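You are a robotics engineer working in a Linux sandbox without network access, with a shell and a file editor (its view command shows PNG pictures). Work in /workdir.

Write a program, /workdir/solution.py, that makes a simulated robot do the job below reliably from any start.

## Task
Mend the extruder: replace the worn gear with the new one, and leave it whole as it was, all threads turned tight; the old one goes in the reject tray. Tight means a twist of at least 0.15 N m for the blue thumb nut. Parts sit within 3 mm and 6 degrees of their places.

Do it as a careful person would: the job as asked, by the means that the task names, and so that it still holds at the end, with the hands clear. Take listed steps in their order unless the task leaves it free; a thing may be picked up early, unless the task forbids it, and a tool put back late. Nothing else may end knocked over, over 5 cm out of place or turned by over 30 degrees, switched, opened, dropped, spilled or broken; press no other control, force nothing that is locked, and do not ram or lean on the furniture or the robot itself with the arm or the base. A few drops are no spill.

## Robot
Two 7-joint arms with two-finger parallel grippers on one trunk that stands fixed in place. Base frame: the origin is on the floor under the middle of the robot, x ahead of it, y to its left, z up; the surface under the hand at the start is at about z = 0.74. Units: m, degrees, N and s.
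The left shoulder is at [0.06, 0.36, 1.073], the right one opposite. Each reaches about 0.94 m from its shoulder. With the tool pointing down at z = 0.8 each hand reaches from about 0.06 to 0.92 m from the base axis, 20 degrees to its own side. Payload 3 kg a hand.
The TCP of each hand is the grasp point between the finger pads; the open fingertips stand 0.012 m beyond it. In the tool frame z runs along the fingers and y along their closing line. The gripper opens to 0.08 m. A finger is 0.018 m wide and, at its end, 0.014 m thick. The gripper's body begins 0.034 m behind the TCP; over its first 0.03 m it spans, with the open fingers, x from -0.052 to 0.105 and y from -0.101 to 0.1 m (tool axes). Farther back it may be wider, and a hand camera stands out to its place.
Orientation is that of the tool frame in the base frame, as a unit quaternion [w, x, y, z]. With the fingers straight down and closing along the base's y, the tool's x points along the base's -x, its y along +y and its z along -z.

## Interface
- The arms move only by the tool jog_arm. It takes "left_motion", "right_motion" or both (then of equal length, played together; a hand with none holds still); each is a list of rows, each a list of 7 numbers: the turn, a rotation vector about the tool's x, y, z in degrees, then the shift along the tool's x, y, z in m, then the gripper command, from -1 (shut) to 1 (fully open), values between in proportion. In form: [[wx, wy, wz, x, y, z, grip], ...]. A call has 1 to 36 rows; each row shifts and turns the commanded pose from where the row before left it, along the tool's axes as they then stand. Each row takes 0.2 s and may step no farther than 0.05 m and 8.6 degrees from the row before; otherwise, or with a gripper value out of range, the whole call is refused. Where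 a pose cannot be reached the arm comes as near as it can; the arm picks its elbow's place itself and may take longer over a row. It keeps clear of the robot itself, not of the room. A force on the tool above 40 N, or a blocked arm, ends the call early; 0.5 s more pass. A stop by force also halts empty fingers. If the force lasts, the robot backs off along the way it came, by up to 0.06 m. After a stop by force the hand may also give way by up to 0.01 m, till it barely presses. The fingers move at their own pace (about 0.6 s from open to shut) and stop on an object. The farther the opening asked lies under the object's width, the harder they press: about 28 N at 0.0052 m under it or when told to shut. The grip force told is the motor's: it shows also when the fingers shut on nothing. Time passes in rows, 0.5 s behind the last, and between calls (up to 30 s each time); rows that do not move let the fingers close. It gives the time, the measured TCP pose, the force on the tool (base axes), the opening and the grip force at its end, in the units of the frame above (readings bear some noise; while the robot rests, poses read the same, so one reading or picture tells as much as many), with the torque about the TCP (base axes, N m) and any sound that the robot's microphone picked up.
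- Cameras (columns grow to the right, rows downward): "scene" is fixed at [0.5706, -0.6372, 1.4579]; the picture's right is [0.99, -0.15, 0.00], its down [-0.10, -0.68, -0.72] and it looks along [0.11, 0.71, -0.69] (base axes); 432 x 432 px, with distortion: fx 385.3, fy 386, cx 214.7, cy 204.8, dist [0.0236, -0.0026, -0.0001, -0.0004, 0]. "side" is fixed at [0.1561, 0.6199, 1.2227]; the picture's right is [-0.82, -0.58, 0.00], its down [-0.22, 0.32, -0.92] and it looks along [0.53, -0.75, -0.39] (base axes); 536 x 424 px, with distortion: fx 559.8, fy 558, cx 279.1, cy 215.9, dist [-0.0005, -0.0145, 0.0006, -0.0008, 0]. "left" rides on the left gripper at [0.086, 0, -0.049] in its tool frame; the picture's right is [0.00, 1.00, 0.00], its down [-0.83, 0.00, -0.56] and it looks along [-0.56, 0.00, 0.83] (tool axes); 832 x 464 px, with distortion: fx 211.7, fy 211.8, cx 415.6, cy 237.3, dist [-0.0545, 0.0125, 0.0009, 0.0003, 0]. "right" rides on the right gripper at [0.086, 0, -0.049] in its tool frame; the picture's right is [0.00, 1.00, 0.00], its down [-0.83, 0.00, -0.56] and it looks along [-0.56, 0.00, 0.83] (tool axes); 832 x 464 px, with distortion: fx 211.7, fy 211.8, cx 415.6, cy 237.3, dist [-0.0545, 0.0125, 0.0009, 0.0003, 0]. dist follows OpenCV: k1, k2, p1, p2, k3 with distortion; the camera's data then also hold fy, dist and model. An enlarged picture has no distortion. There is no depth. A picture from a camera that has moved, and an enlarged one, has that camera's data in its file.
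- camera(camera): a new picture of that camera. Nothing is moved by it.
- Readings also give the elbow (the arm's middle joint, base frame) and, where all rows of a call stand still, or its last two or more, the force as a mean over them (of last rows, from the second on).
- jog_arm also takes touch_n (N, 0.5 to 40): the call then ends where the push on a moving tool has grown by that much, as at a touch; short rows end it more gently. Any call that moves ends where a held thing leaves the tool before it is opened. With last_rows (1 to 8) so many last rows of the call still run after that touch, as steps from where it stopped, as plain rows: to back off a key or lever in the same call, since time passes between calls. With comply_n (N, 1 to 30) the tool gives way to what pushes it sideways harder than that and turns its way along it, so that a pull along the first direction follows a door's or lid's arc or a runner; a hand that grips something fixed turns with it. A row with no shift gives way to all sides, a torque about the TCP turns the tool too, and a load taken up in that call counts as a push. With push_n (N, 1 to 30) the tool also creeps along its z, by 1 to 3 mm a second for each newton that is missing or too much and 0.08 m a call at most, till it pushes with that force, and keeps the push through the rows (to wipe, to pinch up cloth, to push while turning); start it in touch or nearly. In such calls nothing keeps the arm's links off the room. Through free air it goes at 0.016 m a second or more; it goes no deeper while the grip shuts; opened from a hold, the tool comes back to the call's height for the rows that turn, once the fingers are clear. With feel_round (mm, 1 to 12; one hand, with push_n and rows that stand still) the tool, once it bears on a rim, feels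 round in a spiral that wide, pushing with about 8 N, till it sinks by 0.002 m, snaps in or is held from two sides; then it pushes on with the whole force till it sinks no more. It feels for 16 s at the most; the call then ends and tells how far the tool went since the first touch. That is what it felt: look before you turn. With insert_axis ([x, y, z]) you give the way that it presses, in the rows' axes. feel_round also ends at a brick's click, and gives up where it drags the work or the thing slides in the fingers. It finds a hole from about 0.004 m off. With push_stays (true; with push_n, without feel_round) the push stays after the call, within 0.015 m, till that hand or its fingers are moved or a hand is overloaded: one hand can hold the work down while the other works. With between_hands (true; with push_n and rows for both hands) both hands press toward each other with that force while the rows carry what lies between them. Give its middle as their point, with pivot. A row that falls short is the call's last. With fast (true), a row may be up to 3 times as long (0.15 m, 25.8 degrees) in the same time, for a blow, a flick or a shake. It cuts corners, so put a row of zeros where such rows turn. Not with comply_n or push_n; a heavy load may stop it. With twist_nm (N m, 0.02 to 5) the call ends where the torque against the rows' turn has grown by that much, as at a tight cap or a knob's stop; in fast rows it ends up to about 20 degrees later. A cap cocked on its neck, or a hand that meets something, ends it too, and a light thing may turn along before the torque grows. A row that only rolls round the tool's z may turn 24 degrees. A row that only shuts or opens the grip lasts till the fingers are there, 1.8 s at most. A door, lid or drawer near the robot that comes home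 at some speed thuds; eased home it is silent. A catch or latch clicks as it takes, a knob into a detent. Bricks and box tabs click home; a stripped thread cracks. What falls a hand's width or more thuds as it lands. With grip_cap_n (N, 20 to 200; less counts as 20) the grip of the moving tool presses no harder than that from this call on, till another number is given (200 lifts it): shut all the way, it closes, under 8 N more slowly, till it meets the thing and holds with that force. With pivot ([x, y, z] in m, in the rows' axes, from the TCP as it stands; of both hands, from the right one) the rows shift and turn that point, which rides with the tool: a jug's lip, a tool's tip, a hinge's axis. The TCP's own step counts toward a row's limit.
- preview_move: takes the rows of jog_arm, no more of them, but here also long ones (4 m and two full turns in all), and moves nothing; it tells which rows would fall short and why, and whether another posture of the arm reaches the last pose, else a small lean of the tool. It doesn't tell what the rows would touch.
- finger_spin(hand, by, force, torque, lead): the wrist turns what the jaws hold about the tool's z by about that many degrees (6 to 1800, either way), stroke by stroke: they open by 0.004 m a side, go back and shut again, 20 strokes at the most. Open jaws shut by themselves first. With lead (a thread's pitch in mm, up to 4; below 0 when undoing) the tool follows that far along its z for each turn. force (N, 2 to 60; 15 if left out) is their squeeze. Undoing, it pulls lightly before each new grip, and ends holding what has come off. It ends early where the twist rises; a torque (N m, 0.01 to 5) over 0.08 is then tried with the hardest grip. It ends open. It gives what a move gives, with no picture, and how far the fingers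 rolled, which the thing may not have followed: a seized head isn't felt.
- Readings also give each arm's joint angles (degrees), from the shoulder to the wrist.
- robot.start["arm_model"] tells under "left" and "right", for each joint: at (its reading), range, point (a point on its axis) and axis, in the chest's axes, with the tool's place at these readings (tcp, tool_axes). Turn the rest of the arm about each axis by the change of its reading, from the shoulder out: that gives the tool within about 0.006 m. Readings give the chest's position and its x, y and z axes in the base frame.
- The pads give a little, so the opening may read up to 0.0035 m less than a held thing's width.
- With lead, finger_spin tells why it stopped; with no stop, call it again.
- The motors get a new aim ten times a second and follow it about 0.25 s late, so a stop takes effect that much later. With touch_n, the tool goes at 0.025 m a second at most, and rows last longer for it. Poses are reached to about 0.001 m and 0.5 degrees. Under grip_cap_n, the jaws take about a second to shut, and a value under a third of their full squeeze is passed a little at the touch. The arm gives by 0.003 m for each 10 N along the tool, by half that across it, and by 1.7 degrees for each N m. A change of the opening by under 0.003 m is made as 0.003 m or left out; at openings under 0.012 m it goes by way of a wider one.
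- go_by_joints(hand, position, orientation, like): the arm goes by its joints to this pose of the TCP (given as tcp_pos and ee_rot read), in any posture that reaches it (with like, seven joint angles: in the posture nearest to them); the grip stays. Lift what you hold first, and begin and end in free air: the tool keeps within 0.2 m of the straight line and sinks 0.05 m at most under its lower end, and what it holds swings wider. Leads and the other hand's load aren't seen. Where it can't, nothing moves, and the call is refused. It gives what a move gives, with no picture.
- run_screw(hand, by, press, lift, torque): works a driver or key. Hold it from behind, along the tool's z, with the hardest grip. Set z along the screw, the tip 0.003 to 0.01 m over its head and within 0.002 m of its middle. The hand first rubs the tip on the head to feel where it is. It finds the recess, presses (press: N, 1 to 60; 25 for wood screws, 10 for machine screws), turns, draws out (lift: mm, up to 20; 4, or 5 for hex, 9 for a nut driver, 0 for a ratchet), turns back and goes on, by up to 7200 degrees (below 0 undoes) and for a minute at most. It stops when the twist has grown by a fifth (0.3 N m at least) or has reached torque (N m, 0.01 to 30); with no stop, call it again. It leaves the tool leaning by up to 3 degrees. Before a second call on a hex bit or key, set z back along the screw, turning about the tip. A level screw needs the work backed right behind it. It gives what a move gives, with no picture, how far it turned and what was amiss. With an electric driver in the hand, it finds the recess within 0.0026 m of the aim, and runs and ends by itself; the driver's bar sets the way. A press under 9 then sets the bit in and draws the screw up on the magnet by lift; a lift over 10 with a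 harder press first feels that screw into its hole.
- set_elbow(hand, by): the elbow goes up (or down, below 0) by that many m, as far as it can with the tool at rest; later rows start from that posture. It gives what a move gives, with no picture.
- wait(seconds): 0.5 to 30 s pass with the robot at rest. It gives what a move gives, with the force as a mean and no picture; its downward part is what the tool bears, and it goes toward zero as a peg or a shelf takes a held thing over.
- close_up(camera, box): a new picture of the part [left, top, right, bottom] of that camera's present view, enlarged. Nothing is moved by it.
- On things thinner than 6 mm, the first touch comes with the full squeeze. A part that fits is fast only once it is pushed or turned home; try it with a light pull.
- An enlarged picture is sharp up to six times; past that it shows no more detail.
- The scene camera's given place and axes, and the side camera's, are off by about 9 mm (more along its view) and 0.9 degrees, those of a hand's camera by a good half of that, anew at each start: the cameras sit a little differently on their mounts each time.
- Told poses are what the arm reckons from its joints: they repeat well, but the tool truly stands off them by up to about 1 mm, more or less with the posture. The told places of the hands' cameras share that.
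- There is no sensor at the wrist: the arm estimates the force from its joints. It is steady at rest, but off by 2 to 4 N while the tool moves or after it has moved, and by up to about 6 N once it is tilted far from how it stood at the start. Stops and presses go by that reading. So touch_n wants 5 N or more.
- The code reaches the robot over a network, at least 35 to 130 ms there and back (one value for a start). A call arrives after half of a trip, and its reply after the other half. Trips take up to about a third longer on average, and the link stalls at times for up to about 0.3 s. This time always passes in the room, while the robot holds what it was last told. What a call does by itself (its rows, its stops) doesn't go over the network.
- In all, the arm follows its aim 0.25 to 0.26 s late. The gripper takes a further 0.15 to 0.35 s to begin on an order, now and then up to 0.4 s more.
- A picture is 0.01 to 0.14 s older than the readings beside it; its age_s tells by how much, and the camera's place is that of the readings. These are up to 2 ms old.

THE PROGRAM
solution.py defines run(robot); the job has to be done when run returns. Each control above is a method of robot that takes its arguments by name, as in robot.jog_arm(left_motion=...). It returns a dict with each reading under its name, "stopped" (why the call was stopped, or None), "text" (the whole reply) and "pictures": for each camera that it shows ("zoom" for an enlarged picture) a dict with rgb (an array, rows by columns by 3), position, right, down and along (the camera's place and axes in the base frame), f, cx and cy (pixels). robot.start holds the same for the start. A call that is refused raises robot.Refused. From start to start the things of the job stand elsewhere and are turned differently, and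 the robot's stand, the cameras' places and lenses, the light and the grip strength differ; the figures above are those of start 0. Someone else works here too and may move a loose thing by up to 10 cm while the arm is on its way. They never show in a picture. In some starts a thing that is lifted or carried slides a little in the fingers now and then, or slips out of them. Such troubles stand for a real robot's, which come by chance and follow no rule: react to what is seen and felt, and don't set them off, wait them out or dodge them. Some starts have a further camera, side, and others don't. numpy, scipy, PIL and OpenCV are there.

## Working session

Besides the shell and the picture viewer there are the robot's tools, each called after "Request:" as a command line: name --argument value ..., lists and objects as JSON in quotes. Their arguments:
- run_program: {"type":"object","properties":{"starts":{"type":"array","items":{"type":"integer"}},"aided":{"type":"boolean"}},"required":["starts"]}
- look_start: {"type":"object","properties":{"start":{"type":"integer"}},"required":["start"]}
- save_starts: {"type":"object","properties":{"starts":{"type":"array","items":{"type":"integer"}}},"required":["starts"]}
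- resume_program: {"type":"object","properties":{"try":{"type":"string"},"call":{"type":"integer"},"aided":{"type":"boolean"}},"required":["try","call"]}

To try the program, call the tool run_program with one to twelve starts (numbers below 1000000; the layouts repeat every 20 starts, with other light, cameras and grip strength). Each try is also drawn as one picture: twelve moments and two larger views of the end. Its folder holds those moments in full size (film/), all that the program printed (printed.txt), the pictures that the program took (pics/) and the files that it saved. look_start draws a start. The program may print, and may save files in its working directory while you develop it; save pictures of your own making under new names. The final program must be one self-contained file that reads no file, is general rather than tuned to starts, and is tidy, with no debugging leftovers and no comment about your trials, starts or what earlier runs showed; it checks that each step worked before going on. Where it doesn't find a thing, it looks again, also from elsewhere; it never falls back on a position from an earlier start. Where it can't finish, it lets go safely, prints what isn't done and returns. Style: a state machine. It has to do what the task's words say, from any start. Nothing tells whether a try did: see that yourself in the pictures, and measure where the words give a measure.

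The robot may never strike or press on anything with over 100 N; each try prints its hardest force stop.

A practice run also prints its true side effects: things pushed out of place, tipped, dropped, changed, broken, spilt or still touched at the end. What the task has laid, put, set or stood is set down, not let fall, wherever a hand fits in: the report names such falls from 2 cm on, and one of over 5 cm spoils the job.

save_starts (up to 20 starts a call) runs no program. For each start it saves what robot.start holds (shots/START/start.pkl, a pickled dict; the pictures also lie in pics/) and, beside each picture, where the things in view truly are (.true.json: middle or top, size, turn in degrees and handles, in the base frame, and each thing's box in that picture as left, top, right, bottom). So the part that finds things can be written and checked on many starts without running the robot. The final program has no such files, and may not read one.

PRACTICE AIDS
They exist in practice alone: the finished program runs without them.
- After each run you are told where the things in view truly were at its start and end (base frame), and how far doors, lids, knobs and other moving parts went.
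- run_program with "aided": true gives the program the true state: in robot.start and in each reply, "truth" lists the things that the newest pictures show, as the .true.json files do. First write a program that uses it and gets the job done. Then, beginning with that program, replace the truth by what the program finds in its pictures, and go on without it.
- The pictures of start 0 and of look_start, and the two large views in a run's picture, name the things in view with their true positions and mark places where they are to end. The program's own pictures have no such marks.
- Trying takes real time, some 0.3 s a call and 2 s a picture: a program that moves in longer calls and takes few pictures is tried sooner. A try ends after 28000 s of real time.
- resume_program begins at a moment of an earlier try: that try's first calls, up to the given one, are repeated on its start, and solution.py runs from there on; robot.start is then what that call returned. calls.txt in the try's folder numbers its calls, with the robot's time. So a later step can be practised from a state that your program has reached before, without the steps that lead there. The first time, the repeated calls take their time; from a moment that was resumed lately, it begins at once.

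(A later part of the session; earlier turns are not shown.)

```bash
cd /workdir && cat ev.sh lg.sh tl.py src/x_drop4.py mkresume.py src/x_resume.py; ./ev.sh 025_start0 0 120
```

```text
#!/bin/bash
# ev.sh run from [n]: events (state results) after a call number
awk -v a=$2 '/^#/{n=substr($1,2)+0} n>=a && (/^!!/ || /^  > (size_up True|see_loose|check_grip|see_on_pin True)/){print n,$0}' /workdir/runs/*$1/log.txt | sed -e 's/  */ /g' -e 's/ known.*truth/ truth/' | cut -c1-165 | head -${3:-10}
#!/bin/bash
# lg.sh run from to : log lines between call numbers
awk -v a=$2 -v b=$3 '/^#/{n=substr($1,2)+0} n>=a&&n<=b' /workdir/runs/*$1/log.txt | sed -e 's/_run_code\///' -e 's/  */ /g' -e 's/(the readings.*//' -e 's/the force on the tool changed by as much as was asked.*/TOUCH/' -e 's/the torque.*/TWIST/' | cut -c1-${4:-175}
# tl.py run from to name : per call: hand pose (lean), opening, truth of a part
from rp import *
import sys
run,a,b,name=sys.argv[1],int(sys.argv[2]),int(sys.argv[3]),sys.argv[4]
L=calls(run); T={int(l.split()[0][1:]):l.split() for l in open(rdir(run)+'/log.txt') if l[0]=='#'}
for n in range(a,min(b+1,len(L))):
    r=L[n][2]; w=T[n][2] if T[n][1].endswith('s') and T[n][1][0].isdigit() else T[n][1]
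    h='right' if 'right_motion' in L[n][1] else 'left'
    s=f'{n} {w[-28:]:28}'
    if h+'_tcp_pos' in r:
        m=np.eye(4); m[:3,:3]=Rotation.from_quat(np.roll(r[h+'_ee_rot'],-1)).as_matrix(); m=m@TOOL; y,l=split(m)
        s+=f" {np.round(np.array(r[h+'_tcp_pos'])*1e3,1)} y{y:.0f} l{l[1]:.0f} op{r[h+'_opening']*1e3:.1f} F{np.round(r[h+'_wrist_force'])} {'STOP' if r['stopped'] else ''}"
    print(s,[(t['centre'],t['tilt']) for t in r.get('truth',[]) if name in t['name']])


# ======== staged plain drops over and beside the extruder, followed by the program's own recovery
_rng = None
_count = {}
def _staged(inner, goal):
    def state(self):
        global _rng
        hand, part, bench = self.hand, self.hand.load, self.bench
        if _rng is None: _rng = np.random.default_rng(int(self.robot.start['left_tcp_pos'][0] * 1e4) + _SEED)
        key = (id(part), self.goal)
        if self.goal is not goal or _count.get(key, 0) >= _TIMES.get(part.name, 1) or tilt(part.local) > 10: return inner(self)
        _count[key] = _count.get(key, 0) + 1
        if _rng.random() > _P.get(part.name, 0.6): return inner(self)
        side = np.sign(-hand.home_yaw); E = bench.extruder.position; seat = apply(bench.extruder.pose, part.seat[:3, 3]) - E
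        if part.round: x, y = _rng.normal(0, 0.012), seat[1] + side * _rng.uniform(0.004, 0.1 - side * seat[1])
        else: x, y = _rng.uniform(-0.075, 0.012), _rng.uniform(0, 0.12)
        self.travel(self.above(upright(E + [x, y, 0], hand.home_yaw + heading(part.seat))))
        hand.load = None; part.lose()
        hand.grip(part.width + 0.006)
        self.robot.wait(seconds=2)
        hand.grip(0.004)
        t = [t for t in self.robot.truth or [] if t['name'] == _TN[part.name]]
        _note('!! STAGED', part.name, round(x * 1e3), round(y * 1e3), [(np.round((np.array(a['centre']) - E) * 1e3).tolist(), a['tilt']) for a in t])
        self.attempts = 0
        raise Mishap('.')
    return state
_SEED, _TIMES, _P = 1, {'cover': 2}, {'cover': 1, 'bearing': 0.9, 'worn gear': 0.8, 'new gear': 0.9, 'thumb nut': 0.4}
Job.park, Job.reject, Job.fit = _staged(Job.park, State.PARK), _staged(Job.reject, State.REJECT), _staged(Job.fit, State.FIT)
import builtins as _bi
def print(*a):
    if not str(a[0]).endswith(': .') and 'sits badly' not in str(a[0]) and 'stand upright' not in str(a[0]): _bi.print(*a)
# mkresume.py RUN CALL [extra.py] : dev build that continues from a recorded state
import sys,pickle,base64,zlib,subprocess
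from rp import *
run,n=sys.argv[1],int(sys.argv[2])
s=[s for s in snaps(run) if s[0]==n][0]
st=dict(calls(run)[0][2]); st['pictures']={k:{kk:(np.zeros((464,832,3),np.uint8) if kk=='rgb' else vv) for kk,vv in v.items()} for k,v in st['pictures'].items() if k in('left','right')}
blob=base64.b64encode(zlib.compress(pickle.dumps((st,s[3]),protocol=2))).decode()
open('src/x_resume.py','w').write(f'''

import base64 as _b64, zlib as _zlib
_START, _STATE = _pickle.loads(_zlib.decompress(_b64.b64decode("{blob}")))
_init = _Recorder.__init__
def _init2(s, robot):
    _init(s, robot); s.start = _START; _LOG[0] = ('start', {{}}, s._strip(_START))
_Recorder.__init__ = _init2
def _resume(self):
    _restore(self, _STATE); self.attempts = 0
    return State.NEXT
Job.survey = _resume
'''+(open(sys.argv[3]).read() if len(sys.argv)>3 else ''))
print(s[1]); subprocess.run(['./build.sh','x','src/x_resume.py'])


import base64 as _b64, zlib as _zlib
_START, _STATE = _pickle.loads(_zlib.decompress(_b64.b64decode("eJzs3AmcXFWdKP5OBwhGkEXcECEKSgZI7GwkUbCaQSklBCQKtEhP6CSVdLed7tzqbpKggbCEEEBWkVUSNkMAISBC2NJ4r/u4b4yjM+4rOuq4zNNZfHer6ttbEt//P/N8M99vfT7pqnPPPfd3fvfcW+dUFaxtXBM0TG6Z0NDQ0NvXs2JFZUkw7uSW3eKXfZVVfUFjy/2N8dOO5ZWFva+b1DS1aWJXZWnfwr7FKxau6IlL3tk0ddacGXOOijdNP/rouUdNmja1aeb0ma1ZtUplYbWnL63VlFRpSrenz/IaK6sdvX0Ll/ZUF1eGVBussbxneaW7b4yNPSsq3R3dy9LIZs+dmxUujUsq1Vqj9Zg7ezq6+ya1dS/rqiSBz54686hJU5qmxjFPn3p0HNj0mVOnJW3H/8w6OimeFj+vdaRrUc/KNIZpM2bNTWrNmJnsM3XGnLlzWydWO5a1D0/K9Nlp89ObZs9Oez1nTr3i0LTElZqaphczk9XaYWqyKmPlJts6PDlZ6fDsTMvLh6VnbpKTKXEHj5p0dJqeabOnzkpPc1wwY2p8xqfNmjrYo0J+pk9P+zRjxux0OMyYOy3O4uL2Sm/fpDg7HX0dPd1xzSlDhsTsGfU6bavS47+zlo6mpplZr47Kdkpf13N11LCx1doajG/Zo6E2ZIPdyg25lr3if4qDN9i9Ndhjcrn0vQfWnN7120PKpS8d8P2nvnLmJeXSrz5038bTbjm20vL82i7ZGQsmtAZ7Tq63OPik9KthJZWWfWu7Fk5j8LzWYOJo+w/uVj9idmqD57cGe+14j3q38tMd7F0uPdL3tit/M7+zZb/atuJJD14wmJN6heLZD/ZpDfadXG5+xU2Jm8sDP/9s4nPl5t1qTxbusTRRLj2e12k+qXdGotx8WPp3RqVlYj15yeAI9msN9o+z/dHKkV+J2l5YLn39sH947YEbt5dLvz92wqfmtX620rJ3vMOQKyl4YWtwQHKG7j53Vder2ssDn7n+p9/dumFTufTr+OXzvnp91vviRRW8qDV4cSFhA2cvmv/lX2/5t9FO0X71fYvn6CWtwUt3nvHi9Re8rDU4cMe7DHatdpZePniW9q9vHHKaDqpnt1BjyHl6RWtwcHyeDs0yXh74be30HLg0Oz3NrWfnA/TTtfN0yo/yTa/NKmdDrnAVB4e0BpPipD/z3C/+ePx/tJYHvrbp8AVvP/ve+EQd98/7P9v7skrLC+I9hl7QwStbg1dNLq8dkYLSr4/s/PHXln4hGw6DV3hwaGtw2OTW4NWTB89M6XVHf++5g46fMpi31uA1k8sDteKRp7A1OHxHl2Ol0rJ7/Kev2t/XHsQH+6vJa4IjJqdvbt1tyyvBkS17Jk8rKyctq7RVg6PSG8fi+IxW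K8GU1mBqHNsPL9gjHqfxyfrET1d99d9/82i59JNpr4mf/kclbaa349xK8NrWoCmuem33De895duvLzy5Oht7lZbxcdXVbSuDaeXmM5qzKy99h+3o6gumz2tIc7O0pyce+D0rFp4bzGgNZsYN/viXH3h4ygtOjw9Z3TrpY7d8sNK/Jpg1uf3INP/xm3O1f0mlOmlxzzmVanB0exzw7HinH5z63LqDty0oJONnV501+XfhVZX2OM45cY2nk0Z3e1m5dEctzrV5nO3Tys+cnp3D9jis9jiOufEOP6vV+1kSxt3fT+J4XS2ORV39lUl97f3LF03q7u8LXp/EcUwhjtLmZN8lZ8Z7ZxlM4zg2rnHjdX1PdZ73x8KTK+7fM07u6tHieMPk+uHLpede9cUfnn3chiSO0hhxNCdxHFeIY2DUOP76z43j+DHieGMSR3oaK5Ulk1a2VypdwZuSGE4Y9ZzU9kxiKMc1btuWVik82UEMb55c70TcUnpyz0pieEsSw/Piiit7qt3ZkD4xCWHeqCH8NCk49edpCCftcPiOEsL8eIefbvnXH3dd/sY4lmQ8vfS6JISTkxCSa653cbVtRXBKOvLjQR28tTU4NbmTH3Dud8sPHFAe+Hytnz/ZNznKvWkYC+Ia27LX5dLDv07bLx49PsDbkgOkd6xKZ2Vx36S+atvq4O1JL08bvfms32nzp08efL8qPZLWfHe5dFNWMlovzxhyEcZj4w/fPDTpZUsSxN7Fi3BRz5LVwTuSMM4cPdnXtMfX8MfTMN6ZvAtmyS+XHpt47Io7n51YLj3xN7NK7/nFNaOFcVYxjOfiMXzQ/XsmYbQmYRxQDGNFW7WvNw6mrbok+JskmoWjRpM3lkZzdtL4A2neyqUvZ7eKHZ76tuIOtZthfyW9la7oWNzXX43v7ovWBIsnpwMhfWcJlqwJKpOzKrV3jKWLu/uXr1g9deHinmpl6vL+rr6Otmp8NicurFYW93T3xl1a3DcxWJZVm9i9JNsatM9rWBd0LI53W1JZ3Dux0p08mRh0toxL7gLBu9KbeFdbX0f3tKDrkmD5gqB7fdCzIFgxed64eePXBUHe4JK+1Svi/aotjclVOyfo3XDp+qBvQdA/ed74tK1jgnNOPvnkE/8US/+Z19AXrFy0ob2z5bB46/MPm3xeeEX4eLSxNDvccNzZ0d3R1dFl4UC0PXrfqmjLa6ZFD5eCVe1xBKsXBOf2Be9eVEjHe9qXtaf9WNMeB3feguD8PLi17f3JASbFNaPbgvCy8MrorujhnnAgO3XR1lLb9NOajgi3HF8KLkgav3BBcFFfcPGi9P1kSc/K7mBdre1LkrbXLwguzdvekLV9eFwxvDR6JLoluiG8oDe6txRtCm/dL7w7fDq6YFkpujh8aGp3eOe46I5ScFlyiMsXBFf0Be/N4m/r6oknL1fWjnFVcoyrFwTX5Me4NjvGq5NYCw2FD0Q3LjznlIOXloYcORwIrkuO8L4FwfV9wfsXpWlfGtxQbu48J52lpOdm8argxnLz6j9kU6G0ZHVwU7l5+ZbBkqWrg3hu07k6K0lzEc/ogltqcd6axPmBBcFtSZy7rws2ZnHOTXJxQXj98eHlXdHm8L5wILw5vKn+2FAKr40uP//N4cCa+bXEzyjVrqNgUxL77QuCO/qCO7PsLI+HYldwVzoEq21LOtq6gruztC1LFiMfrN9t0vtiddmiYHMtwnuSCLcsCO6NI5z/xXHzm8fPG78+uK89G5/904L7k/H5oQXBA7Xx+Z7gwRHjc2s6Phvu368BAAAAAAAAAAAAAAAAAAAAAAAAAAAAAAAAAAAAAAAAAAAAAAAAAAAAAAAAAAAAAAAAAAAAAAAAAAAAAAAAAAAAAAAAAAAAAAAAAAAAAAAAAAAAAAAAAAAAAAAAAAAAAAAAAAAAAAAAAAAAAAAAAAAAAAAAAAAAAAAAAAAAAAAAAAAAAAAAAAAAAAAAAAAAAAAAAAAAAAAAAAAAAAAAAAAAAAAAAAAAAAAAAAAAAAAAAAAAAAAAAAAAAAAAAAAAAAAAAAAAAAAAAAAAAAAAAAAAAAAAAAAAAAAAAAAAAAAAAAAAAAAAAAAAAAAAAAAAAAAAAAAAAAAAAAAAAAAAAAAAAAAAAAAAAAAAAAAAAAAAAAAAAAAAAAAAAAAAAAAAAAAAAAAAAAAAAAAAAAAAAAAAAAAAAAAAAAAAAAAAAAAAAAAAAAAAAAAAAAAAAAAAAAAAAAAAAAAAAAAAAAAAAAAAAAAAAAAAAAAAAAAAAAAAAAAAAAAAAAAAAAAAAAAAAAAAAAAAAAAAAAAAAAAAAAAAAAAAAAAAAAAAAAAAAAAAAAAAAAAAAAAAAAAAAAAAAAAAAAAAAAAAAAAAAAAAAAAAAAAAAAAAAAAAAAAA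AAAAAAAAAAAAAAAAAAAAAAAAAAAAAAAAAAAAAAAAAAAAAAAAAAAAAAAAAAAAAAAAAAAAAAAAAAAAAAAAAAAAAAAAAAAAAAAAAAAAAAAAAAAAAAAAAAAAAAAAAAAAAAAAAAAAAAAAAAAAAAAAAAAAAAAAAAAAAAAAAAAAAAAAAAAAAAAAAAAAAAAAAAAAAAAAAAAAAAAAAAAAAAAAAAAAAAAAAAAAAAAAAAAAAAAAAAAAAAAAAAAAAAAAAAAAAAAAAAAAAAAAAAAAAAAAAAAAAAAAAAAAAAAAAAAAAAAAAAAAAAAAAAAAAAAAAAAAAAAAAAAAAAAAAAAAAAAAAAAAAAAAAAAAAAAAAAAAAAAAAAAAAAAAAAAAAAAAAAAAAAAAAAAAAAAAAAAAAAAAAAAAAAAAAAAAAAAAAAAAAAAAAAAAAAAAAAAAAAAAAAAAAAAAAAAAAAAAAAAAAAAAAAAAAAAAAAAAAAAAAAAAAAAAAAAAAAAAAAAAAAAAAAAAAAAAAAAAAAAAAAAAAAAAAAAAAAAAAAAAAAAAAAAAAAAAAAAAAAAAAAAAAAAAAAAAAAAAAAAAAAAAAAAAAAAAAAAAAAAAAAAAAAAAAAAAAAAAAAAAAAAAAAAAAAAAAAAAAAAAAAAAAAAAAAAAAAAAAAAAAAAAAAAAAAAAAAAAAAAAAAAAAAAAAAAAAAAAAAAAAAAAAAAAAAAAAAAAAAAAAAAAAAAAAAAAAAAAAAAAAAAAAAAAAAAAAAAAAAAAAAAAAAAAAAAAAAAAAAAAAAAAAAAAAAAAAAAAAAAAAAAAAAAAAAAAAAAAAAAAAAAAAAAAAAAAAAAAAAAAAAAAAAAAAAAAAAAAAAAAAAAAAAAAAAAAAAAAAAAAAADgf5rgofauS4KHFwQf7gseWdTfsltc1lVZ2hd8ZE3w6OSWPeOXK3p6O/o6erqDx9qXtbfPa1gXbGvvXh88viB4YvK8cfPGrwuebO/f0N7ZcnhcObzltHBjeF/4oejGaGMpejp6tD/aFN66X3RNaWo08Mqs4KFS8FRy2KcXBNv7goFFLbvHe1Y7lrX3Bc/UjvHR5BjhgiDKj/Gx7BiviGtOOf6g6L7ojqNPDAeyTkRbS23TT2s6ItwyoxR8PGn5EwuCT/YFn1qU9mdJz8ru4NO1hj+TNPy3C4LP5g1/Lmv4kLjiSeEHJ57w6v7o3lL0VLgleii6dv6i5lJ+jDtKweeTpr+wIPhiX/ClLOi2rp7uZcGXa21/JWn7qwuCr+Vtfz1r+5X1dMetROvDJ8Jt4Xv3iLaeUKofMRwInk1a/7sFwTf6gr9f1H5DubnznKWJlsZ4x8Wrgm+Wm1f/4abYzVnJ6uBb5eblWwZLlq4O/iHea3VWkva8o7cv+MdadN9OovvOguC7SXS7rwu+l0U3NzltF4TXHx9e3hVtjs/dQHhzeFP9saEUXhtdfv6bw4E18wfTXB8/30+i/sGC4Id9wY+ynCzvWVLpCn7cskdyUtuWdLR1BT/JkrWssrA3+Gm5dM++i+Z/+df3tm+uRfazJLLnFgQ/jyOb/8Vx85vHzxu/PvhF+wNJfA337/efegkAAAAAAAAAAAAAAAAAAAAAAAAAAAAAAAAAAAAAAAAAAAAAAAAAAAAAAAAAAAAAAAAAAAAAAAAAAAAAAAAAAAAAAAAAAAAAAAAAAAAAAAAAAAAAAAAAAAAAAAAAAAAAAAAAAAAAAAAAAAAAAAAAAAAAAAAAAAAAAAAAAAAAAAAAAAAAAAAAAAAAAAAAAAAAAAAAAAAAAAAAAAAAAAAAAAAAAAAAAAAAAAAAAAAAAAAAAAAAAAAAAAAAAAAAAAAAAAAAAAAAAAAAAAAAAAAAAAAAAAAAAAAAAAAAAAAAAAAAAAAAAAAAAAAAAAAAAAAAAAAAAAAAAAAAAAAAAAAAAAAAAAAAAAAAAAAAAAAAAAAAAAAAAAAAAAAAAAAAAAAAAAAAAAAAAAAAAAAAAAAAAAAAAAAAAAAAAAAAAAAAAAAAAAAAAAAAAAAAAAAAAAAAAAAAAAAAAAAAAAAAAAAAAAAAAAAAAAAAAAAAAAAAAAAAAAAAAAAAAAAAAAAAAAAAAAAAAAAAAAAAAAAAAAAAAAAAAAAAAAAAAAAAAAAAAAAAAAAAAAAAAAAAAAAAAAAAAAAAAAAAAAAAAAAAAAAAAAAAAAAAAAAAAAAAAAAAAAAAAAAAAAAAAAAAAAAAAAAAAAAAAAAAAAAAAAAAAAAAAAAAAAAAAAAAAAAAAAAAAAAAAAAAAAAAAAAAAAAAAAAAAAAAAAAAAAAAAAAAAAAAAAAAAAAAAAAAAAAAAAAAAAAAAAAAAAAAAAAAAAAAAAAAAAAAAAAAAAAAAAAAAAAAAAAAAAAAAAAAAAAAAAAAAAAAAAAAAAAA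AAAAAAAAAAAAAAAAAAAAAAAAAAAAAAAAAAAAAAAAAAAAAAAAAAAAAAAAAAAAAAAAAAAAAAAAAAAAAAAAAAAAAAAAAAAAAAAAAAAAAAAAAAAAAAAAAAAAAAAAAAAAAAAAAAAAAAAAAAAAAAAAAAAAAAAAAAAAAAAAAAAAAAAAAAAAAAAAAAAAAAAAAAAAAAAAAAAAAAAAAAAAAAAAAAAAAAAAAAAAAAAAAAAAAAAAAAAAAAAAAAAAAAAAAAAAAAAAAAAAAAAAAAAAAAAAAAAAAAAAAAAAAAAAAAAAAAAAAAAAAAAAAAAAAAAAAAAAAAAAAAAAAAAAAAAAAAAAAAAAAAAAAAAAAAAAAAAAAAAAAAAAAAAAAAAAAAAAAAAAAAAAAAAAAAAAAAAAAAAAAAAAAAAAAAAAAAAAAAAAAAAAAAAAAAAAAAAAAAAAAAAAAAAAAAAAAAAAAAAAAAAAAAAAAAAAAAAAAAAAAAAAAAAAAAAAAAAAAAAAAAAAAAAAAAAAAAAAAAAAAAAAAAAAAAAAAAAAAAAAAAAAAAAAAAAAAAAAAAAAAAAAAAAAAAAAAAAAAAAAAAAAAAAAAAAAAAAAAAAAAAAAAAAAAAAAAAAAAAAAAAAAAAAAAAAAAAAAAAAAAAAAAAAAAAAAAAAAAAAAAAAAAAAAAAAAAAAAAAD8JQr+qb3rkuCXC4Jf9QW/XtTf3/K8uLCtunzh8p4lla7gn9cEv5nc/pE1wW8ntzQmW/qC37UGv59cbn5FeNVZk38XlQd+kT9p3v3gbac+t+6QcvPC8c9OPHbFXeXSlpsSN5ebT+r6bOxz5ebDDk03VVp2jxurtnUvqwT/0hr8r8mtwR8ml59ZsjaNqdycP6m0Bn+Mi1ueyYvzJ3Hxv45e+9/iwF7akBdX6rX/ffTa/xEXN9eKl55dK/5TXNw5KS9uzRvJIl7R09HdV20Y19DQWh0X/zu5tdqY/CmXHkj6fvC2cinp353PTizXElxprY7feZXdsir3v/zvT33Z5yfEVV70kd6ffbi9XPrq3JZ9F83/Slxl96zKR3sa2r95+f3l0tcnH/b8VePLcZWT77rno2//TFxlj6zKt798yD//4MrLyqUv73P1+5+88VPl0idueO8p3379krjKhJ1X2TOr8r0H1pze9dtDyqUvvbA5OUK59NBnnrlo/+4b41zslgyFVR291eelqZiYpeL56Y61Xg0+GfhVvZ97ZW0/c/WU7+z98qBc+uWTr/356V/7YjEVe2dVrl40/8u/3vJv5YG2mbv97MQrXlQe+OWfpr75J5sPjqu8IKvyiaWpuJULnv3mb9f/e7l0wq/2eO+2Jz4ZV9knrTLws7yVUvjhZZv+8Lyucum7awbefP7fXhtX2Tdv5fTdXnpd31NxKxduue753/l2MZb9slaOOPp7zx10/JTBHpVqPaq07BH/6e3qWFLpre6fJuOFyT4bMpWW8fHmvsUrqgek216Up/bBU/a+eP64wdQObHz9kjMPun/PSnr59fX0dC1sWxW3+OJ0r5dk6X1pFsyvalmdseWIptOmt9XDi+N9WValtqUWZrFLB2YhjOhS/SRV+tuXrKm+PKnW/rvW6kFp/eZDpx5w7nfLD5QHfpcM3WODcvOB8VUfX/rxJXJWdnGXohmpcvMpP88v99d+KRnxCyrt/9JafUXWi4PT9ka5HKuHZFtGXu3VSWPu88osupHXfPVVY+5zaLZl5JVfPSzbMvLi78wu+VdnXXjN0Ot5YJTr+fCdV5mcVbn3X8+7+k83HBZXecWPbv7qUcfG1/PsR+6Yces+cZW/yq+W772scuRX4lvt1+7e79bv9P9LXOX0r33h3s9tjKsckV/P304HUHngc0+Nu7N76sPl0mcv/si3PlE6IK5y5M6rHJWPy+RG8ulLygOfuXXlze9660Pl0tPZEeMMZFf6lCwDU8e40kuDV/prs6H48be95iUfffru+OpKby9nFjPQlFW5Id8y0JPckoJ/jOv++2V///jvzoyrTMuqfOnrcy55x4m/K5f+6ckbP/m9C48rDyw9+JRzFv7dA3GV6Vnsz8UBb/3n95RLX/jehc2PrZ1ZHvjWay9694mHvi6uMiNv5WPTP3PG5vVxK9v3/sXkK35cv1DiKjOzVpprd53a9TF4WXRml/es4uXdmV3WR+fpu/vcVV2vai+kL7vNnVPpzC7k2Vn25gy7kJdnt6TyQH70OJy5WZXalvqFXLjWX7fTiPv7+9dUX59US+9Sfe0d3ct6q8ekoRybFJ+8pvqGdHNyP+9uW16pluKXLXsme6/qq/YvqVSrzUlJ8t7X1bO4rat6XPyyfVl7+7yGddW/Tp53r68eH/9dUH1j0tK8cfN2m7fbJdU3JZuq6ZRh6ZzqCfGrDZeur5bTim9O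K45vP+fkk08+8U+x9J95DX3Vt8RbFm1o72y5Od7vPW37zN0/2rSytCq6tH9hdGs0ED1Yqo2e/cNHwwdnH3JqdFfp3MHN4cC7azvVKkYXhU+EF4YfOSB88qx64VDR1lJ4dfT+F74+uit6ONo8Rq1C7eqJSe+6LqnOS/tzUvxvX3V+EnuaqHd196zsrp4cv760/5LqKfHfOM9vTTrdmaY3SXZftW119dT4VWcxoQvyhL4tbfftxYSeltRNMpek5864hedFT4SX7bYqeqgzHIju6To2vCd6JMtBLdLZh0R37hV94IDojlKxQmmvwp61unE6Lztpdbgt3BZdOVg6oucnd8QVNkabdjFPp+d5OiPtT0uap3ckeeqsZefMLDvvHMxOksFFPW3VJdWzhqenNU/P36TNLSym5+xiem6PmzgruuHc8LElQXhxKfxAnKEbwovDG4YMoeih6OLw1vHhjR3xIApvK9YJBwq71+q3HBQNrDw8vOuMHeTnlCP2W7PfLianLU/OorQ3i9PkLBmSnEqWnKWDyUlmByt7qt2TllXaqtVlwxPUnieoI22ys5igdxUT9MEkhOui66NrTojuCLcvLZVfEl4W3Rs9NnQAhbdF7482h2vD614Wj6FindKQvWv1XxOtPTd6+Ojw9h2OoWjz8WuiK6Jr3hrdswtZ6sqztDztUneapZ7BLKXDZWXHkr726opxyRvQtd3J28kx6Q2vvdKxrL2vGqQb8vlkevW193QtqVbT4g3ZEiUt7q209VV7C/nsy/PZnx78nGI+VxbzeWkx5B336f+kYsvc8JHo0nPC7eGDu5CxVXnGVqdBn5tm7N31m1MlXr+srr4n7fuWF68/snGvE9NcrahUO3qWVNfEG+YdnK3Oevq7l1TPS7OcZGdpV5yd85Met+wdv1zcFQ/BhT0rKt3xu0p1bdrgpizH8dC9IGmnYU31wsGxOyHeaVG8T1L9ouEj9+I80+vSoC8pZnp9MdOPJp38cPh0fAu6LHo6HYqveN0ZXY3hQ+G94fbooknhw+EtcbbWnVFqCDe9PXr8mPDmaNMbDnxlvc654eY3xvtvT/cNN4XvHx/eFG2LHj211PDW/sZo3eGvLkVrB5sJB4p1woH2yqvDS6Onsr23HRpddXJndHf48C6cl0vz87Ih7eJl6Xm5fHAkd2bj9/3JKXnLE53ZoH3P/XtOe81PV3dmY/Wivqc6z/vDNzuLQ/SKPHHvTVu9spi4q/4Lh+jscMNxZ0d3R1fvUiquzlNxTRr0tWkqrktTkQ3MTT88+7gNs0/qzEZjZzoGO89P/80G2h3pVf76eKC9L7tHXj/0DWRxzznx1OX9w0fZDXmybkyPe1MxWTcXk7U1iXN7dG+45U0TTl4ZvzPceVa0bnx09eHR/fF4uCd+fOjYcEtHFL9p9EXXnxveEK6NrkzeZi+KHlj2yuiabHTcN6H9tHD76e8OB1Ye+eLwI/OOm1uKnjo7fOzMaO3k8K5S9Ghw1LJwS3RhV9zm3UdGT57fm7b4jsPDJzqjR+NjxXfZea85Krz17bt0p7wlT+qtaec+kCb1thHjK8vcMfn4WptdsPn4ujDfVhxfG/OUbUpbvb2YsjuKKbvs/2jY7HLF6PLw9jeFj0Yfjp4OH9mFZNyZJ+OuNOy702R8sDDCbspu+9kIeyQdYRuGjLD8o6t4hG3ORtg9Q9+F+9r7ly+a1N3fV90yfJTdm6fsvvTY9xdT9qFiym6Jmzn+VdGm8OlXzwjXl6Jte756xeohU5S/ii57/cK28dGdhY3hQGGfWsXwQ+EV0cVT5idzmh3Mci8Jbww3HBZedNQuDagH8hw+mPZja5rDh0YMqBuvS+5Kf8wH1BVDbljnZcvfIQPq4Tw7H05bfaSYnY8Us3NFMZbh4Z255PXRxlPC94abh080/pxB1XhkuP7F0U3xbOWxXUjHo3k6HksD35am4/HCkOpPPrFbdlv6brq0Y1XyNvdEMlqypVe10rak+mTSwRE3tQ35kLszu73HQ+6pbMg9XR9ynSMG2fY8jQNpNM8U0/jRYhpvjY8e3jE53BDd3rM0vKB00uHh1pPDR4bOhNdNiN5XWvKK6Pbi5viuVNivVjd8/8wV0Y3Hz47W7mCcPRrd3fyuKVN2aZSFeVqjtCMfS9P68f/Po+wTeXo+mbb6qWJ6Pl1Mz+XFWIaHNzjKhm36zxtkn8mz8bdp3J9Ns/G5kYOsMxlZnbs6nD6fDacvDN7BJsaHW1qpLJm0sr1S6ap+cfjo+lKevi+nYXylmL6vFtO3MW5n2l7hpiOj22dG15TeFq+114YfaYuujR6od/blTc3N0c3RVfFdrLg9HCjsWKsbXrdn+EC87Li7e0fjK1p3ZnhLdMf+R+zSAPtantKvp315Nk3p340YYLfl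g2i0AbYqH3zFAfaNPEN/n7b6zWKGvjX8+ntROPDmcvSB6J44K+HVe4TXRResCa+O50ojFknFraXibjvuZqG74c3hTfXH47uQnn/I0/OPaUe+nabnO4URd3Hyse8B705HXPrJ0Ir+3vZJSzv6qt/d4fD7YDaRjYff98Zla4HvD46/pJ3uyspsGfuD4aPvh3luf5SG9ONibn8ybvhi4H3RPdOju+IbVjrneqQ9vPlV4cbovgPesF88mdoafWjOS2bFeT4xemD6CUdFt74hHoE3he/Lq6zeN53J5/veEV7/9nBzdGO8Otj4hobmCdHVUTz5n1zap95QKby9UCfc/ubo8an1Y086/aj2aHO0YZcWaT/Ns/6ztIvPpVn/+YhBee2QydrVQyZr+cJ1yKD8RZ64f0pb/WUxcb8a95e6Xv11nop/ToP+TZqK3xYGYL5KHXukDa46fxe/zr6oa2/rXtJb/f245KPOfxmXfdT5v5K/6TK0t69nxYrKkuofkhtj9nlc8nnnH5Ohuff4+FXH8srC3tdNmjV91tTZE7sqS/sW9i1esXBFT1z2zqaps+bMmn3UpKap05rmJn/mNs1szSpVKgurPX1xnSlNU5uapiUbZzcdnf2Zc9SkrDSvu7La0du3cGlPdXEl3mHa1Hj7tKlpe7XWlvcsj1frWWvT0gNOn54ettZEvvh+XVzWNHvu3KxwaVxSqdYajmtnxZ3JN5eT2rqXdVWSThw9dUZ8vLnJAeN/4xCnxX+SENN/Z6bhTJk1e+rRtZ51LepZmXZ++oxZc5IoZkybnoY8Y+bMOJ5q8knLkCTNnJX0PA59ZlPyZNrUprmzj65VrCcqycj0tNrsptlZotI/TU0zanWHJqopCXzKtOTf+GmtTj1VSSbSHKWZbKpHVkzVjOl54fBUNeXlw3KVHW3K9DlJnqbMTDM3c8bUaWkccQ6OnpVumDtzMJ5aupIzPm3utLSDM46eOS1N2Jy5c7OsTkoP1DupraurZ+Wktkl9/dXuSW2Levr7JvW1VyYlXwMe3jvp3Ek9S5MRMiduKznk3Phv68TF7ZXevklxsjv6Onq680OlfU5zPXvGtFqd5IvEeHs8xLLt+cBsaj0qH6dNaVhN9cIhDbW2Vv+1PotNL4vqvyVXXfPa5dkHZ3vFG4pXSPXf04vuP8ZlX4nk37SUnvxx1+XHX39BufTzX1zTXt36ykrL82s7ZoOh+qd0v4bG9IuPt9a+t/1R9u1Q/GTzLz/w8JQX1DdVWvatNVAYIdVxjUkrjWkrpX/7bP7N5H/Uvin+RnbXLBw9GzrV8el+u2VH/3j+k4bSZ9OvOP+qXHoqe1IZ7G7tk6/dG5N70CN9b7vyN/M7W/arbS6OreoeaZ3H848a63WK46w6IQ1gzzSA5pfVvkmd8aMs8OYZtZ9StP4m2/TMobWSN+Z1njkp624lnd4NXrbV56VNT8xy8vmpD31s+mdayqWvpl+rzy+XfndB8pOCKyrpx3pDLuTq89M998r2/NbXb2/7wb8sLQ98487uuJEZ5dKvr/r4bvHOWVaKV3Z173THF2Q7nl37iupHG7ef86lH5sYns/akPZtaVdKkjLjeq/ukzeybNfOVPCkDv62d1rykePz8dO6X7rh/tuNDyczu1J+XS59K53gL6pOaYpdr5/OFjYX3lJb969uHnNADGgvfehYqDTmjL0pjeHE2pGoxP3NMftqe2a92jtu+n/erNlyb35oP12fOuC7v4PMHE5ye0pekbb80a/u6ZOi9+ODywLPJn1POKZd+f+yET81r/WylZWo+Enb9VlN9Wdr0gdlAXLo27WL5mWXPpE8qLS+I/x1686m+PN3joHSPtXlSCt8J//rIzh9/bekXsmE5eE+qviLd7eDG9DvRQ7JTVfues3TgsN8nJL8CyHpb2zLajxte2biT76Ur/Wuqr2qsfeXZ27GkUj20Mf9OLslT9bDaq9VtK3urr45fnTgn+XbyhEuqr2nMZ67t8RhbGG+vHp5s/mC8OZ1zJDntrU5uTGa7aem8M9dX/6ox/0iyrfdd8YzjiOxukQ2/LCFtXR2Lqm198cYj442Lu/uXr1g9deHinmpl6vL+rr6OeIbctnpib1yvrTqxelRj/YvVRdOqUxqzL1anNiZzp9c2Zl+sPjjii9WmeMuieOIX32IbxlWnNWYzrunpXjPify+pzkyfz0qiTS6mSlvv6uQOEPepUj26cXCKObsxm2LOSevPbcymmBPWVV/XWJhgvi1uorgSeUVz9N7oivrj/nCg+Hq35nS477GwedjqJR38vSc1Z1fKYc3V1+eRH5Me/djGZK74hqRv6Xnpbe/p70q+sy4VAm7OAz4u3eWv84DHr6seXwz4sCTgbQeH66L7Tg23hQ+UJkY3hHeuODb+U4qu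WhpdH23uPDJ6qFR9Yx7Bm9LmTkgjKDfWvl1Z3tMf33zeXDj8W/LDn5jWn9dYmJKfVAzgkXjvaeED0WOTw3XTw2vCgTnhxgNbwifPj+4t7b0kvCK8+eTogej2UnTx0pesWBDdFAc5MCl8Mro1CO+PtsfLj8WzotsOWLVfuK704uiJ6OZJ4bpjwitL4XWl8MmXR+uj65NPmbdF10W3RVcuXHluKbwxujt8fEH858G41UNmh+8/d69wbXRvfGYuPide3VwfXnRseN8uTN/n5wk5Oe3gKWlC3pomJLum4kvi1EI+FuT5eFta/e210zFv/CXV04r5OC3eOR0V53Q21w43ODqix1fXS2u1CmNny/LmEbHWAz49D/iMNIKWNOB3pAEnl+OS+M2np5re1s4shP3OPOyz0p1a87B3X1f9m2LQc5MgLwivPz68vCvaHN4Xp7w4oDeUwmujy89/cziwZn6pbfppTUeEW2bUU1xdmAd2dnqMtjSwRWlgyRW5omNxcjEu7O04t1JdXAhtSR5aJd1taR5a47rqssFbRcecant+q+hIq3U2jvUbjHc15r/BSN6Rm8fneUu+sUmD7MqDXJ42050G2ZPs0r++uqIx/ZwpaBy+zqo2Dlln9SZ3mf0L66yZ06ZPnT5ynTVz5tx0wTNj7txsATHn6B0ttGamf7LJ7RjLrKap2ZokXT3MHmWdlTUyLV3hNB09yjprxqzZo6+zpo+6zopXCLOTtcPcdO4+Y+qsbO2QrieSFURt7TCjvuorLh2mT0t7M+Po6XPzlcMYK62ZtZVWnqjZc3a40hpcku5wpTUrXXNmCRttpZUGN21GtnD4cxZa08ZcaM3cyUJrVrbQmrnrC6203p+10po+O19pzR57pVVbRO1wsTVl2GprVxZbfY1DF1v9yYSheXX208qRi61z0jnUynyCPvDQO894w33xKmfD7Hmf2PyreOp13T/c8Psj3zVysbUq3W/18MVW9pld/KT2U+UdL7bOTVt5d3b079em57V5eilblywdudh6T7rfmuzod2WToXLpk/lvJGu/mhxlsXVeOn26o/ymOb+c+ewYi63z0zqf3uFia20awAVZAP+ax/vMsfls8Zm98ifNbT/NJ+sNI6fm78hXksMWWxemTV+UNX39LclE/G/KpWfnPvPcL/74xnhmnv+ee5TF1sXpnuvyc/mVM9etv+4f48XWPS2rj/3G+fG5TH6o/cnvj7LYuiTdcf3wxdbwlfPOFluXps1syJr5Tp6CWiLrp3WUxdZl6Y6XZzteXDudz9yZ/VcAtfe30RZbV+zKYuu9jcXV8xiLrSvTGK7K0v772knapcXW2flZP6P42UBxsXV12vY1O11svba235+x2ro2bfu6bLW14jt5KJXmPGWjrLbel+5x/dDFUC3JY6+23p/udkO22rpx6GprRDPxUuqmrMqOVls378pq65akUuehtWVQmp/qrcmsKV1cnZ5MO5ZcUv1AUpKsp+ad2ZkvoT6WTEsujf9ZX70t2XpEcbB0JoulzmS90llcnmzMJ0Ob0unJ7YPLkzuK87ST40CyAXHo0IXJI+FANnQOzE7A2a1DliTRhlK6NfrgKUP2e21z9c58XnRXeuC703nRB5N5UWdxMbI5D++etNaWwcXIvcXwXt0w5mIknp4XVyP35Ue9P23vQ+lRH0iPWlyDPJgfdWta66HiGuTh4nE/FB93TvTwiujqaNtrlpea3xNujdZGm6vxEuRV0S3ho+HNR4yP7iiNDx9ZHa1/3llxwUB44aK5HWH2m8A50UUHzjto8Zpw4IXRtvDJeBGx9rigFD1w1gnR0+Gm8JrFpeQ3g8sn7xVdeV6pZ0144fzojsa4vfCW6EPhwEnR7dV0+bFhv/Di/fpPDnflu70P5/1/JO3ZR9L+P5r2v7jmeCzv/7a01uPFNccT/zVrjifzOJ9KI3g6jXN7GmdxkTGQx/lMWuujg4uM8P+/RUaUR/Kx9BgfTyP5RBpJcU3xyTyST6W1Pj24pvhMEkmyeBh7hfC3+RE+m+77ufQIn89XCF9oTG5q6U8w27qXVL+YXOgT85XzOfFN6kvpTerL6fF2T//bmRPe8vbqVxqTTyi+mlTeozN78bXkxYT8xdeTF3vmL55ND5Hs2tmzqPp38as11W805p/ctPX1VZav6Out/n2yy7je7NfGle7F7dVvpjW/1Zh//LOorVqp/kMhJf+Yp+Tbabe+k6Vk/psOXFf9bmN9ndU/rfq9xmyd9f203g8ax/pI5oeN+Tqr9/D4fK4dMWzekn0xGa4/P/6zbXz+NWXxcdUoZcMfm3ehzod3oc7ju1DnqV2os/38nVcq7bxKuHEXjiU/O37Iz44ff2n5eXoX6vxPzo/xs+OH/Oz48d81P4/tQp0n65GtH7NO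/f4TXjRmne31OheMfbTz8ydrx64S1p5tOn/MShtrVUpjVnkw/7v1kJ1mZ9vYVWrJeWrsKrWxs33sKrWhE24cs8rA2HsPZmYHu9cfuzJ0HtyFOh7/gx47umTrj7WlnVbZdMhOq2ydsNMqoy55hj6eGrfTKtsbdt6nhvN3mpld6PXanfd60z7/VYnZeZXtOz+Qx3/WYwdvR/Uqzs9/s8f5O68S7rTGLj7Gfm9/qnYPGntWuLV2W31y7CrHZL0Ze0m6tZR3ZvuYVeKp3YM7Ts3W0k4zE0/+akFsHKuVQ+pBjJWXbfvUpu1jpeWpCfWp11hp2Z7cddfvOC9Jai/aSV7Wnh/duZO8HBLdvpO8xPHW3s4LeWko3FUaaqe5kJT8c8hDorW1jcV8ZBv3GXzveHLExuIbTzEJm9KtxffrYv+35p8hFzow2PVt2cbRc/FUtrFUKBrs7vaGPODBjQ8O31i8zRb62jCiN4VHnqVib4p9XTuiN8W+bhrRncGnW0f0pnB+8zwcMmpXnxrZ1cLh/8yuFk7rKF0tPkZ2tfgY0dXC6nlEVwev9RE9DQtzq6eG9SVcO9jnEf1cWxzuw7q5tdDjEb3cVuzw8E4OmVNuGtaPhpE7DgZfmEaO2FZYxW4a3o9t+wzfNhj8U4PV8pwWYi80MWJbYRWfbyycqduHJ7x4pkZsK5yeWhPbR2zaPpijEeMx3DhsW3E41heztW9JiifnseEbiydgcCDXNp5f2DospUNuIsMzc8go22q9H+2iq3V/1FncKH0czMQofRyxsdjHwTtPrR+j9bF2zEIfB6ttHdHHwm1nlJvoiGZ3fJ8c6/awdgfh1jozWt7rG0ePaeuIjYNH2LaDszLaPXTj8DSMMSsfmYbCDXbX7qHAfz/7jLzAJxTfxfOn8fPC23f+NH5eewMavHnFz2vvPOfXnzWcl/8tDRbVfvRxSP3dqOGQ2i15n/o7wmCAEwbLihHW33TGFycRtcJx9eMV+lKMsF52fr2o1ruGUq3t0mDnDhmcGtXL9hm849d7N6HWzITB7tUjHD/YlXqA4wbLGuq7FLpXCLBeVAiwXlYIsN63CYMB1js3fjDAekfGDQZYL2sYDLDeuYY3DA80Plz+97x6yT716OpFE+rBDfZr/GBw9bKGweAGy1YNqx87phZavVsNBw9rIWl4aANJG7XDH1MvGlc70sH1oobakV4wWLQij2uw5KXDmoztNazJ2B61JgeL8p8mNZw9GEOtjRWDzTdnf5oGSyYNOW5i3yGHLTzdo2G4xhElwF+a6o/y3yn+OP2h3k/S3yn+NPlRXvr/91rc1d/XV6lWllR/VvgR4HP5jwB/nu7zi8KPAP8p+WHkD/IfRl5z4FjLmqHro+R/YLIqviVNKNz5m0ZE+tIRJXuNKBl5Hxo/omRc4QZaM8rq4+wRJUL6rwxp5BvI//WQ/gKzJKQ9R5Qkv1suzMEa8rH0niEhJf+cVyzJfnw89Mf2zQ1DZpCJSQ2FqW8mmRXtU5gs5kFNGFqURDV+aFGSqXFDi7JUnT0kiqE1UmePKBmZqn1HlMD/Y/YZOfj3KawZ/5sb5b7ZvAu7Dbnys/X3kLvkPulyerehRRclB2scWra2Ob9T1sQ3w32Hx5Uvp4uBxTfIpKVJQ2ol/+vcIaElH10k+xZjSz4QOHtobMnnAXOGhRZ34JhhoZXCtQeNDG3TwcNCiw/whmGhNeSfaw9JWykt+t/t3M0NgCAMhuFVmMA4giMZhnAON/RvAU3xIHkhFs7fczHpqSkEGpqYlS29WmRlM4VOBZHSUlJAhIc47zvqzWhyZESVG7hdZ0aeGnWuGjEh6ls0+eN6U2o+M7k1nB3sitCMyMic2MImoRL/0j4SEREREWkSt3fgtdvw6rCB12k/5lji9XyHGy6WvLI=")))
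< truncated lines 77-105 >
...89.4/-116.0 tilt 0.0/0 at [0.603, 0.129, 0.755]
192 > size_up True cover err [0.1 0.4 0.4] yaw 73.2/-107.0 tilt 0.0/180 at [0.611, 0.056, 0.752]
195 > see_loose True cover err [0.1 0.4 0.5] yaw 73.3/-107.0 tilt 0.0/180 at [0.611, 0.056, 0.752]
206 !! STAGED cover -56 8 [([-55.0, -37.0, 10.0], 164)]
218 > size_up True cover err [-0.3 0.7 0.2] yaw 95.2/-85.0 tilt 16.1/164 at [0.629, -0.038, 0.758]
221 > see_loose True cover err [-0.8 0.5 0.3] yaw 95.2/-85.0 tilt 16.1/164 at [0.629, -0.038, 0.758]
230 !! pick_up Mishap the cover slipped from the fingers
242 > size_up True cover err [-0.2 0.6 1. ] yaw 97.4/-84.0 tilt 15.8/165 at [0.629, -0.037, 0.758]
245 > see_loose True cover err [-0.5 0.3 0.8] yaw 97.0/-84.0 tilt 15.8/165 at [0.629, -0.037, 0.758]
255 > check_grip True cover err [ 0.2 -0.8 2.5] yaw -82.9/-82.0 tilt 11.7/164 at [0.621, -0.036, 0.886] local [-48.1 -0.4 -0.5] [-0. 1.3 0.5]
263 > see_loose True cover err [-0.2 0.1 0.1] yaw -88.3/-89.0 tilt 0.0/180 at [0.746, 0.221, 0.752]
267 > see_on_pin True bearing err [-0.2 0.2 0.8] yaw -89.5/-90.0 tilt 0.1/0 at [0.685, -0.001, 0.821] seat [-0. 0.1 0.1]
280 !! STAGED bearing 4 77 [([3.0, 77.0, 9.0], 33)]
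294 > size_up True bearing err [-0. 0. -0.7] yaw 4.0/-92.0 tilt 33.0/33 at [0.688, 0.076, 0.757]
297 > see_loose True bearing err [-0.1 -0.2 -0.6] yaw 4.6/-92.0 tilt 33.0/33 at [0.688, 0.076, 0.757]
308 > check_grip True bearing err [-0.4 0.6 0.7] yaw -91.8/-92.0 tilt 32.7/33 at [0.689, 0.095, 0.884] local [-0.9 -0.1 -1.5] [ 0.4 -8.8 -0. ]
316 > see_loose True bearing err [-0. 0.4 0.6] yaw -89.7/-90.0 tilt 0.0/0 at [0.585, 0.165, 0.751]
328 > see_on_pin True worn gear err [0.5 0.6 0.1] yaw -89.6/-90.0 tilt 0.1/0 at [0.684, -0.001, 0.81] seat [ 0. -0.1 -0.2]
341 !! STAGED worn gear -14 -56 [([-11.0, -136.0, 9.0], 90)]
355 > size_up True worn gear err [-0.1 0.2 0.6] yaw -91.9/-2.0 tilt 90.0/90 at [0.674, -0.136, 0.757]
358 > see_loose True worn gear err [-0.4 0. 0.6] yaw -91.8/-2.0 tilt 90.0/90 at [0.674, -0.136, 0.757]
366 > check_grip True worn gear err [-0.5 1.1 -0. ] yaw 88.2/-2.0 tilt 89.1/90 at [0.673, -0.137, 0.884] local [ 0.6 -0.1 7.4] [ -0. -89.1 0. ]
382 > size_up True worn gear err [0.3 1.4 1.4] yaw -89.9/0.0 tilt 90.0/90 at [0.613, -0.239, 0.761]
387 > see_loose True new gear err [-0.1 -0.7 -0.5] yaw 0.5/31.0 tilt 0.0/0 at [0.693, 0.277, 0.756]
397 !! STAGED new gear -13 83 [([-14.0, 84.0, 8.0], 0)]
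406 > size_up True new gear err [-0.5 0.2 -0.2] yaw 0.6/0.0 tilt 0.0/0 at [0.67, 0.083, 0.756]
409 > see_loose True new gear err [-0.5 0.1 -0.1] yaw 0.6/0.0 tilt 0.0/0 at [0.67, 0.083, 0.756]
419 > check_grip True new gear err [0.1 0.4 1. ] yaw -89.1/0.0 tilt 0.4/0 at [0.669, 0.102, 0.884] local [-4.5 0. 4.7] [-0. 24.7 -0. ]
427 > see_loose True new gear err [-0.6 0.5 -0. ] yaw -59.3/30.0 tilt 0.0/0 at [0.673, 0.303, 0.756]
431 > see_loose True new gear err [-0.4 0.6 0. ] yaw -59.3/30.0 tilt 0.0/0 at [0.673, 0.303, 0.756]
441 > check_grip True new gear err [-0.3 1. 0.9] yaw -89.5/29.0 tilt 0.6/0 at [0.684, -0.002, 0.891] local [ 0. -0.1 1.2] [-0. -0.8 0. ]
453 > see_on_pin True new gear err [-0.7 -0.2 1. ] yaw -89.5/29.0 tilt 0.1/0 at [0.685, -0.001, 0.81] seat [ 0.2 -0.3 0.9]
456 > see_loose True bearing err [-0.1 0.5 0.6] yaw -89.7/-90.0 tilt 0.0/0 at [0.585, 0.165, 0.751]
468 !! STAGED bearing -19 6 [([-21.0, 6.0, 57.0], 2)]
482 > size_up True bearing err [-0. 0.1 0.6] yaw 2.5/-91.0 tilt 0.0/2 at [0.664, 0.005, 0.805]
485 > see_loose True bearing err [-0.3 0.4 0.7] yaw 2.5/-91.0 tilt 0.0/2 at [0.664, 0.005, 0.805]
487 !! pick_up Mishap the left hand met something on its way
502 > size_up True bearing err [0.2 0.4 1.1] yaw 4.3/-91.0 tilt 0.0/2 at [0.664, 0.005, 0.805]
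505 > see_loose True bearing err [-0.8 0.3 1.1] yaw 4.3/-91.0 tilt 0.0/2 at [0.664, 0.005, 0.805]
513 !! pick_up OutOfReach the left hand does not get to its aim
528 > size_up True bearing err [0.4 0.1 0.6] yaw -2.2/-91.0 tilt 0.0/2 at [0.664, 0.005, 0.805]
531 > see_loose True bearing err [0.1 0.2 0.7] yaw -2.2/-91.0 tilt 0.0/2 at [0.664, 0.005, 0.805]
536 !! pick_up OutOfReach the left hand does not get to its aim
551 > size_up True bearing err [ 0.3 -0.2 0.8] yaw -0.8/-91.0 tilt 0.0/2 at [0.664, 0.005, 0.805]
554 > see_loose True bearing err [0.5 0.1 0.8] yaw -0.8/-91.0 tilt 0.0/2 at [0.664, 0.005, 0.805]
560 !! pick_up Mishap the left hand was stopped in row 1 (left hand): the force on the tool passed its limit at 40 N (the readings are from after the stop); the comm
572 > size_up True bearing err [-0.5 0. 0.2] yaw -1.1/-77.0 tilt 0.0/179 at [0.642, 0.007, 0.76]
575 > see_loose True bearing err [-0.5 0.3 0.3] yaw -1.1/-77.0 tilt 0.0/179 at [0.642, 0.007, 0.76]
583 > check_grip True bearing err [-0.2 -0.2 0.1] yaw -1.4/-77.0 tilt 0.2/179 at [0.624, 0.008, 0.879] local [-4.9 -0.1 -2. ] [ 0. 23.9 0. ]
591 > see_loose True bearing err [-0.6 -0.3 0.4] yaw -59.4/-135.0 tilt 0.0/180 at [0.674, 0.269, 0.751]
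595 > see_loose True bearing err [-0.5 -0.2 0.5] yaw -59.4/-135.0 tilt 0.0/180 at [0.674, 0.269, 0.751]
604 > check_grip True bearing err [-0.5 -0.4 0.1] yaw -89.8/-135.0 tilt 0.6/179 at [0.685, -0.001, 0.893] local [ 0. -0.1 0.2] [0.1 0.1 0. ]
616 > see_on_pin True bearing err [-0.7 0.1 0.8] yaw -89.5/-135.0 tilt 0.2/180 at [0.685, -0.001, 0.821] seat [ 0.1 -0. 0.1]
619 > see_loose True cover err [-0. -0.1 0.2] yaw -88.3/-89.0 tilt 0.0/180 at [0.746, 0.221, 0.752]
628 !! STAGED cover -15 75 [([-106.0, 82.0, 4.0], 0)]
640 > size_up True cover err [-0. 0.2 0.4] yaw -3.6/176.0 tilt 0.0/0 at [0.578, 0.081, 0.752]
643 > see_loose True cover err [-0.3 -0.3 0.5] yaw -3.7/176.0 tilt 0.0/0 at [0.578, 0.081, 0.752]
651 !! STAGED cover 1 81 [([5.0, 80.0, 58.0], 47)]
711 > see_loose True feed wheel err [-0.2 -1.1 -0.9] yaw -74.6/-90.0 tilt 0.0/8 at [0.688, 0.13, 0.756]
711 > size_up True cover err [-0.2 0.8 0.7] yaw 83.0/84.0 tilt 47.1/47 at [0.689, 0.079, 0.806]
714 > see_loose True cover err [-0.1 0.7 0.5] yaw 82.7/84.0 tilt 47.1/47 at [0.689, 0.079, 0.806]
721 > check_grip True cover err [-0.2 0.6 1. ] yaw -95.5/84.0 tilt 46.7/46 at [0.688, 0.079, 0.921] local [-0.1 -0.1 9.4] [ -0.2 -46.7 0.2]
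733 > size_up True cover err [-0.3 0.1 0.3] yaw 90.9/91.0 tilt 0.0/0 at [0.686, 0.265, 0.752]
736 > see_loose True cover err [-0.6 0. 0.4] yaw 90.8/91.0 tilt 0.0/0 at [0.686, 0.265, 0.752]
747 > check_grip True cover err [-0.6 0.5 0.8] yaw -89.4/90.0 tilt 0.1/0 at [0.625, -0.002, 0.878] local [-0.1 -0.1 0.2] [-0.1 0.1 0.3]
748 !! fit Mishap the cover slipped from the fingers
760 > size_up True cover err [ 0.3 -0.1 0.1] yaw 90.5/90.0 tilt 0.0/0 at [0.643, 0.0, 0.761]
763 !! pick_up OutOfReach the left hand does not get to its aim
775 > size_up True cover err [ 0.2 -0.2 0.2] yaw 90.5/90.0 tilt 0.0/0 at [0.643, 0.0, 0.761]
778 !! pick_up OutOfReach the left hand does not get to its aim
790 > size_up True cover err [ 0.5 -0.1 0.4] yaw 90.5/90.0 tilt 0.0/0 at [0.643, 0.0, 0.761]
793 !! pick_up OutOfReach the left hand does not get to its aim
805 > size_up True cover err [ 0.1 -0.1 0.1] yaw 90.6/90.0 tilt 0.0/0 at [0.643, 0.0, 0.761]
808 !! pick_up OutOfReach the left hand does not get to its aim
820 > size_up True cover err [ 0. -0.3 0.3] yaw 90.5/90.0 tilt 0.0/0 at [0.643, 0.0, 0.761]
823 !! pick_up OutOfReach the left hand does not get to its aim
835 > size_up True cover err [-0. 0.1 0.4] yaw 90.6/90.0 tilt 0.0/0 at [0.643, 0.0, 0.761]
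838 !! pick_up OutOfReach the left hand does not get to its aim
850 > size_up True cover err [ 0.7 -0.2 0.1] yaw 90.7/90.0 tilt 0.0/0 at [0.643, 0.0, 0.761]
853 !! pick_up OutOfReach the left hand does not get to its aim
865 > size_up True cover err [0.6 0.1 0.3] yaw 90.6/90.0 tilt 0.0/0 at [0.643, 0.0, 0.761]
868 !! pick_up OutOfReach the left hand does not get to its aim
```

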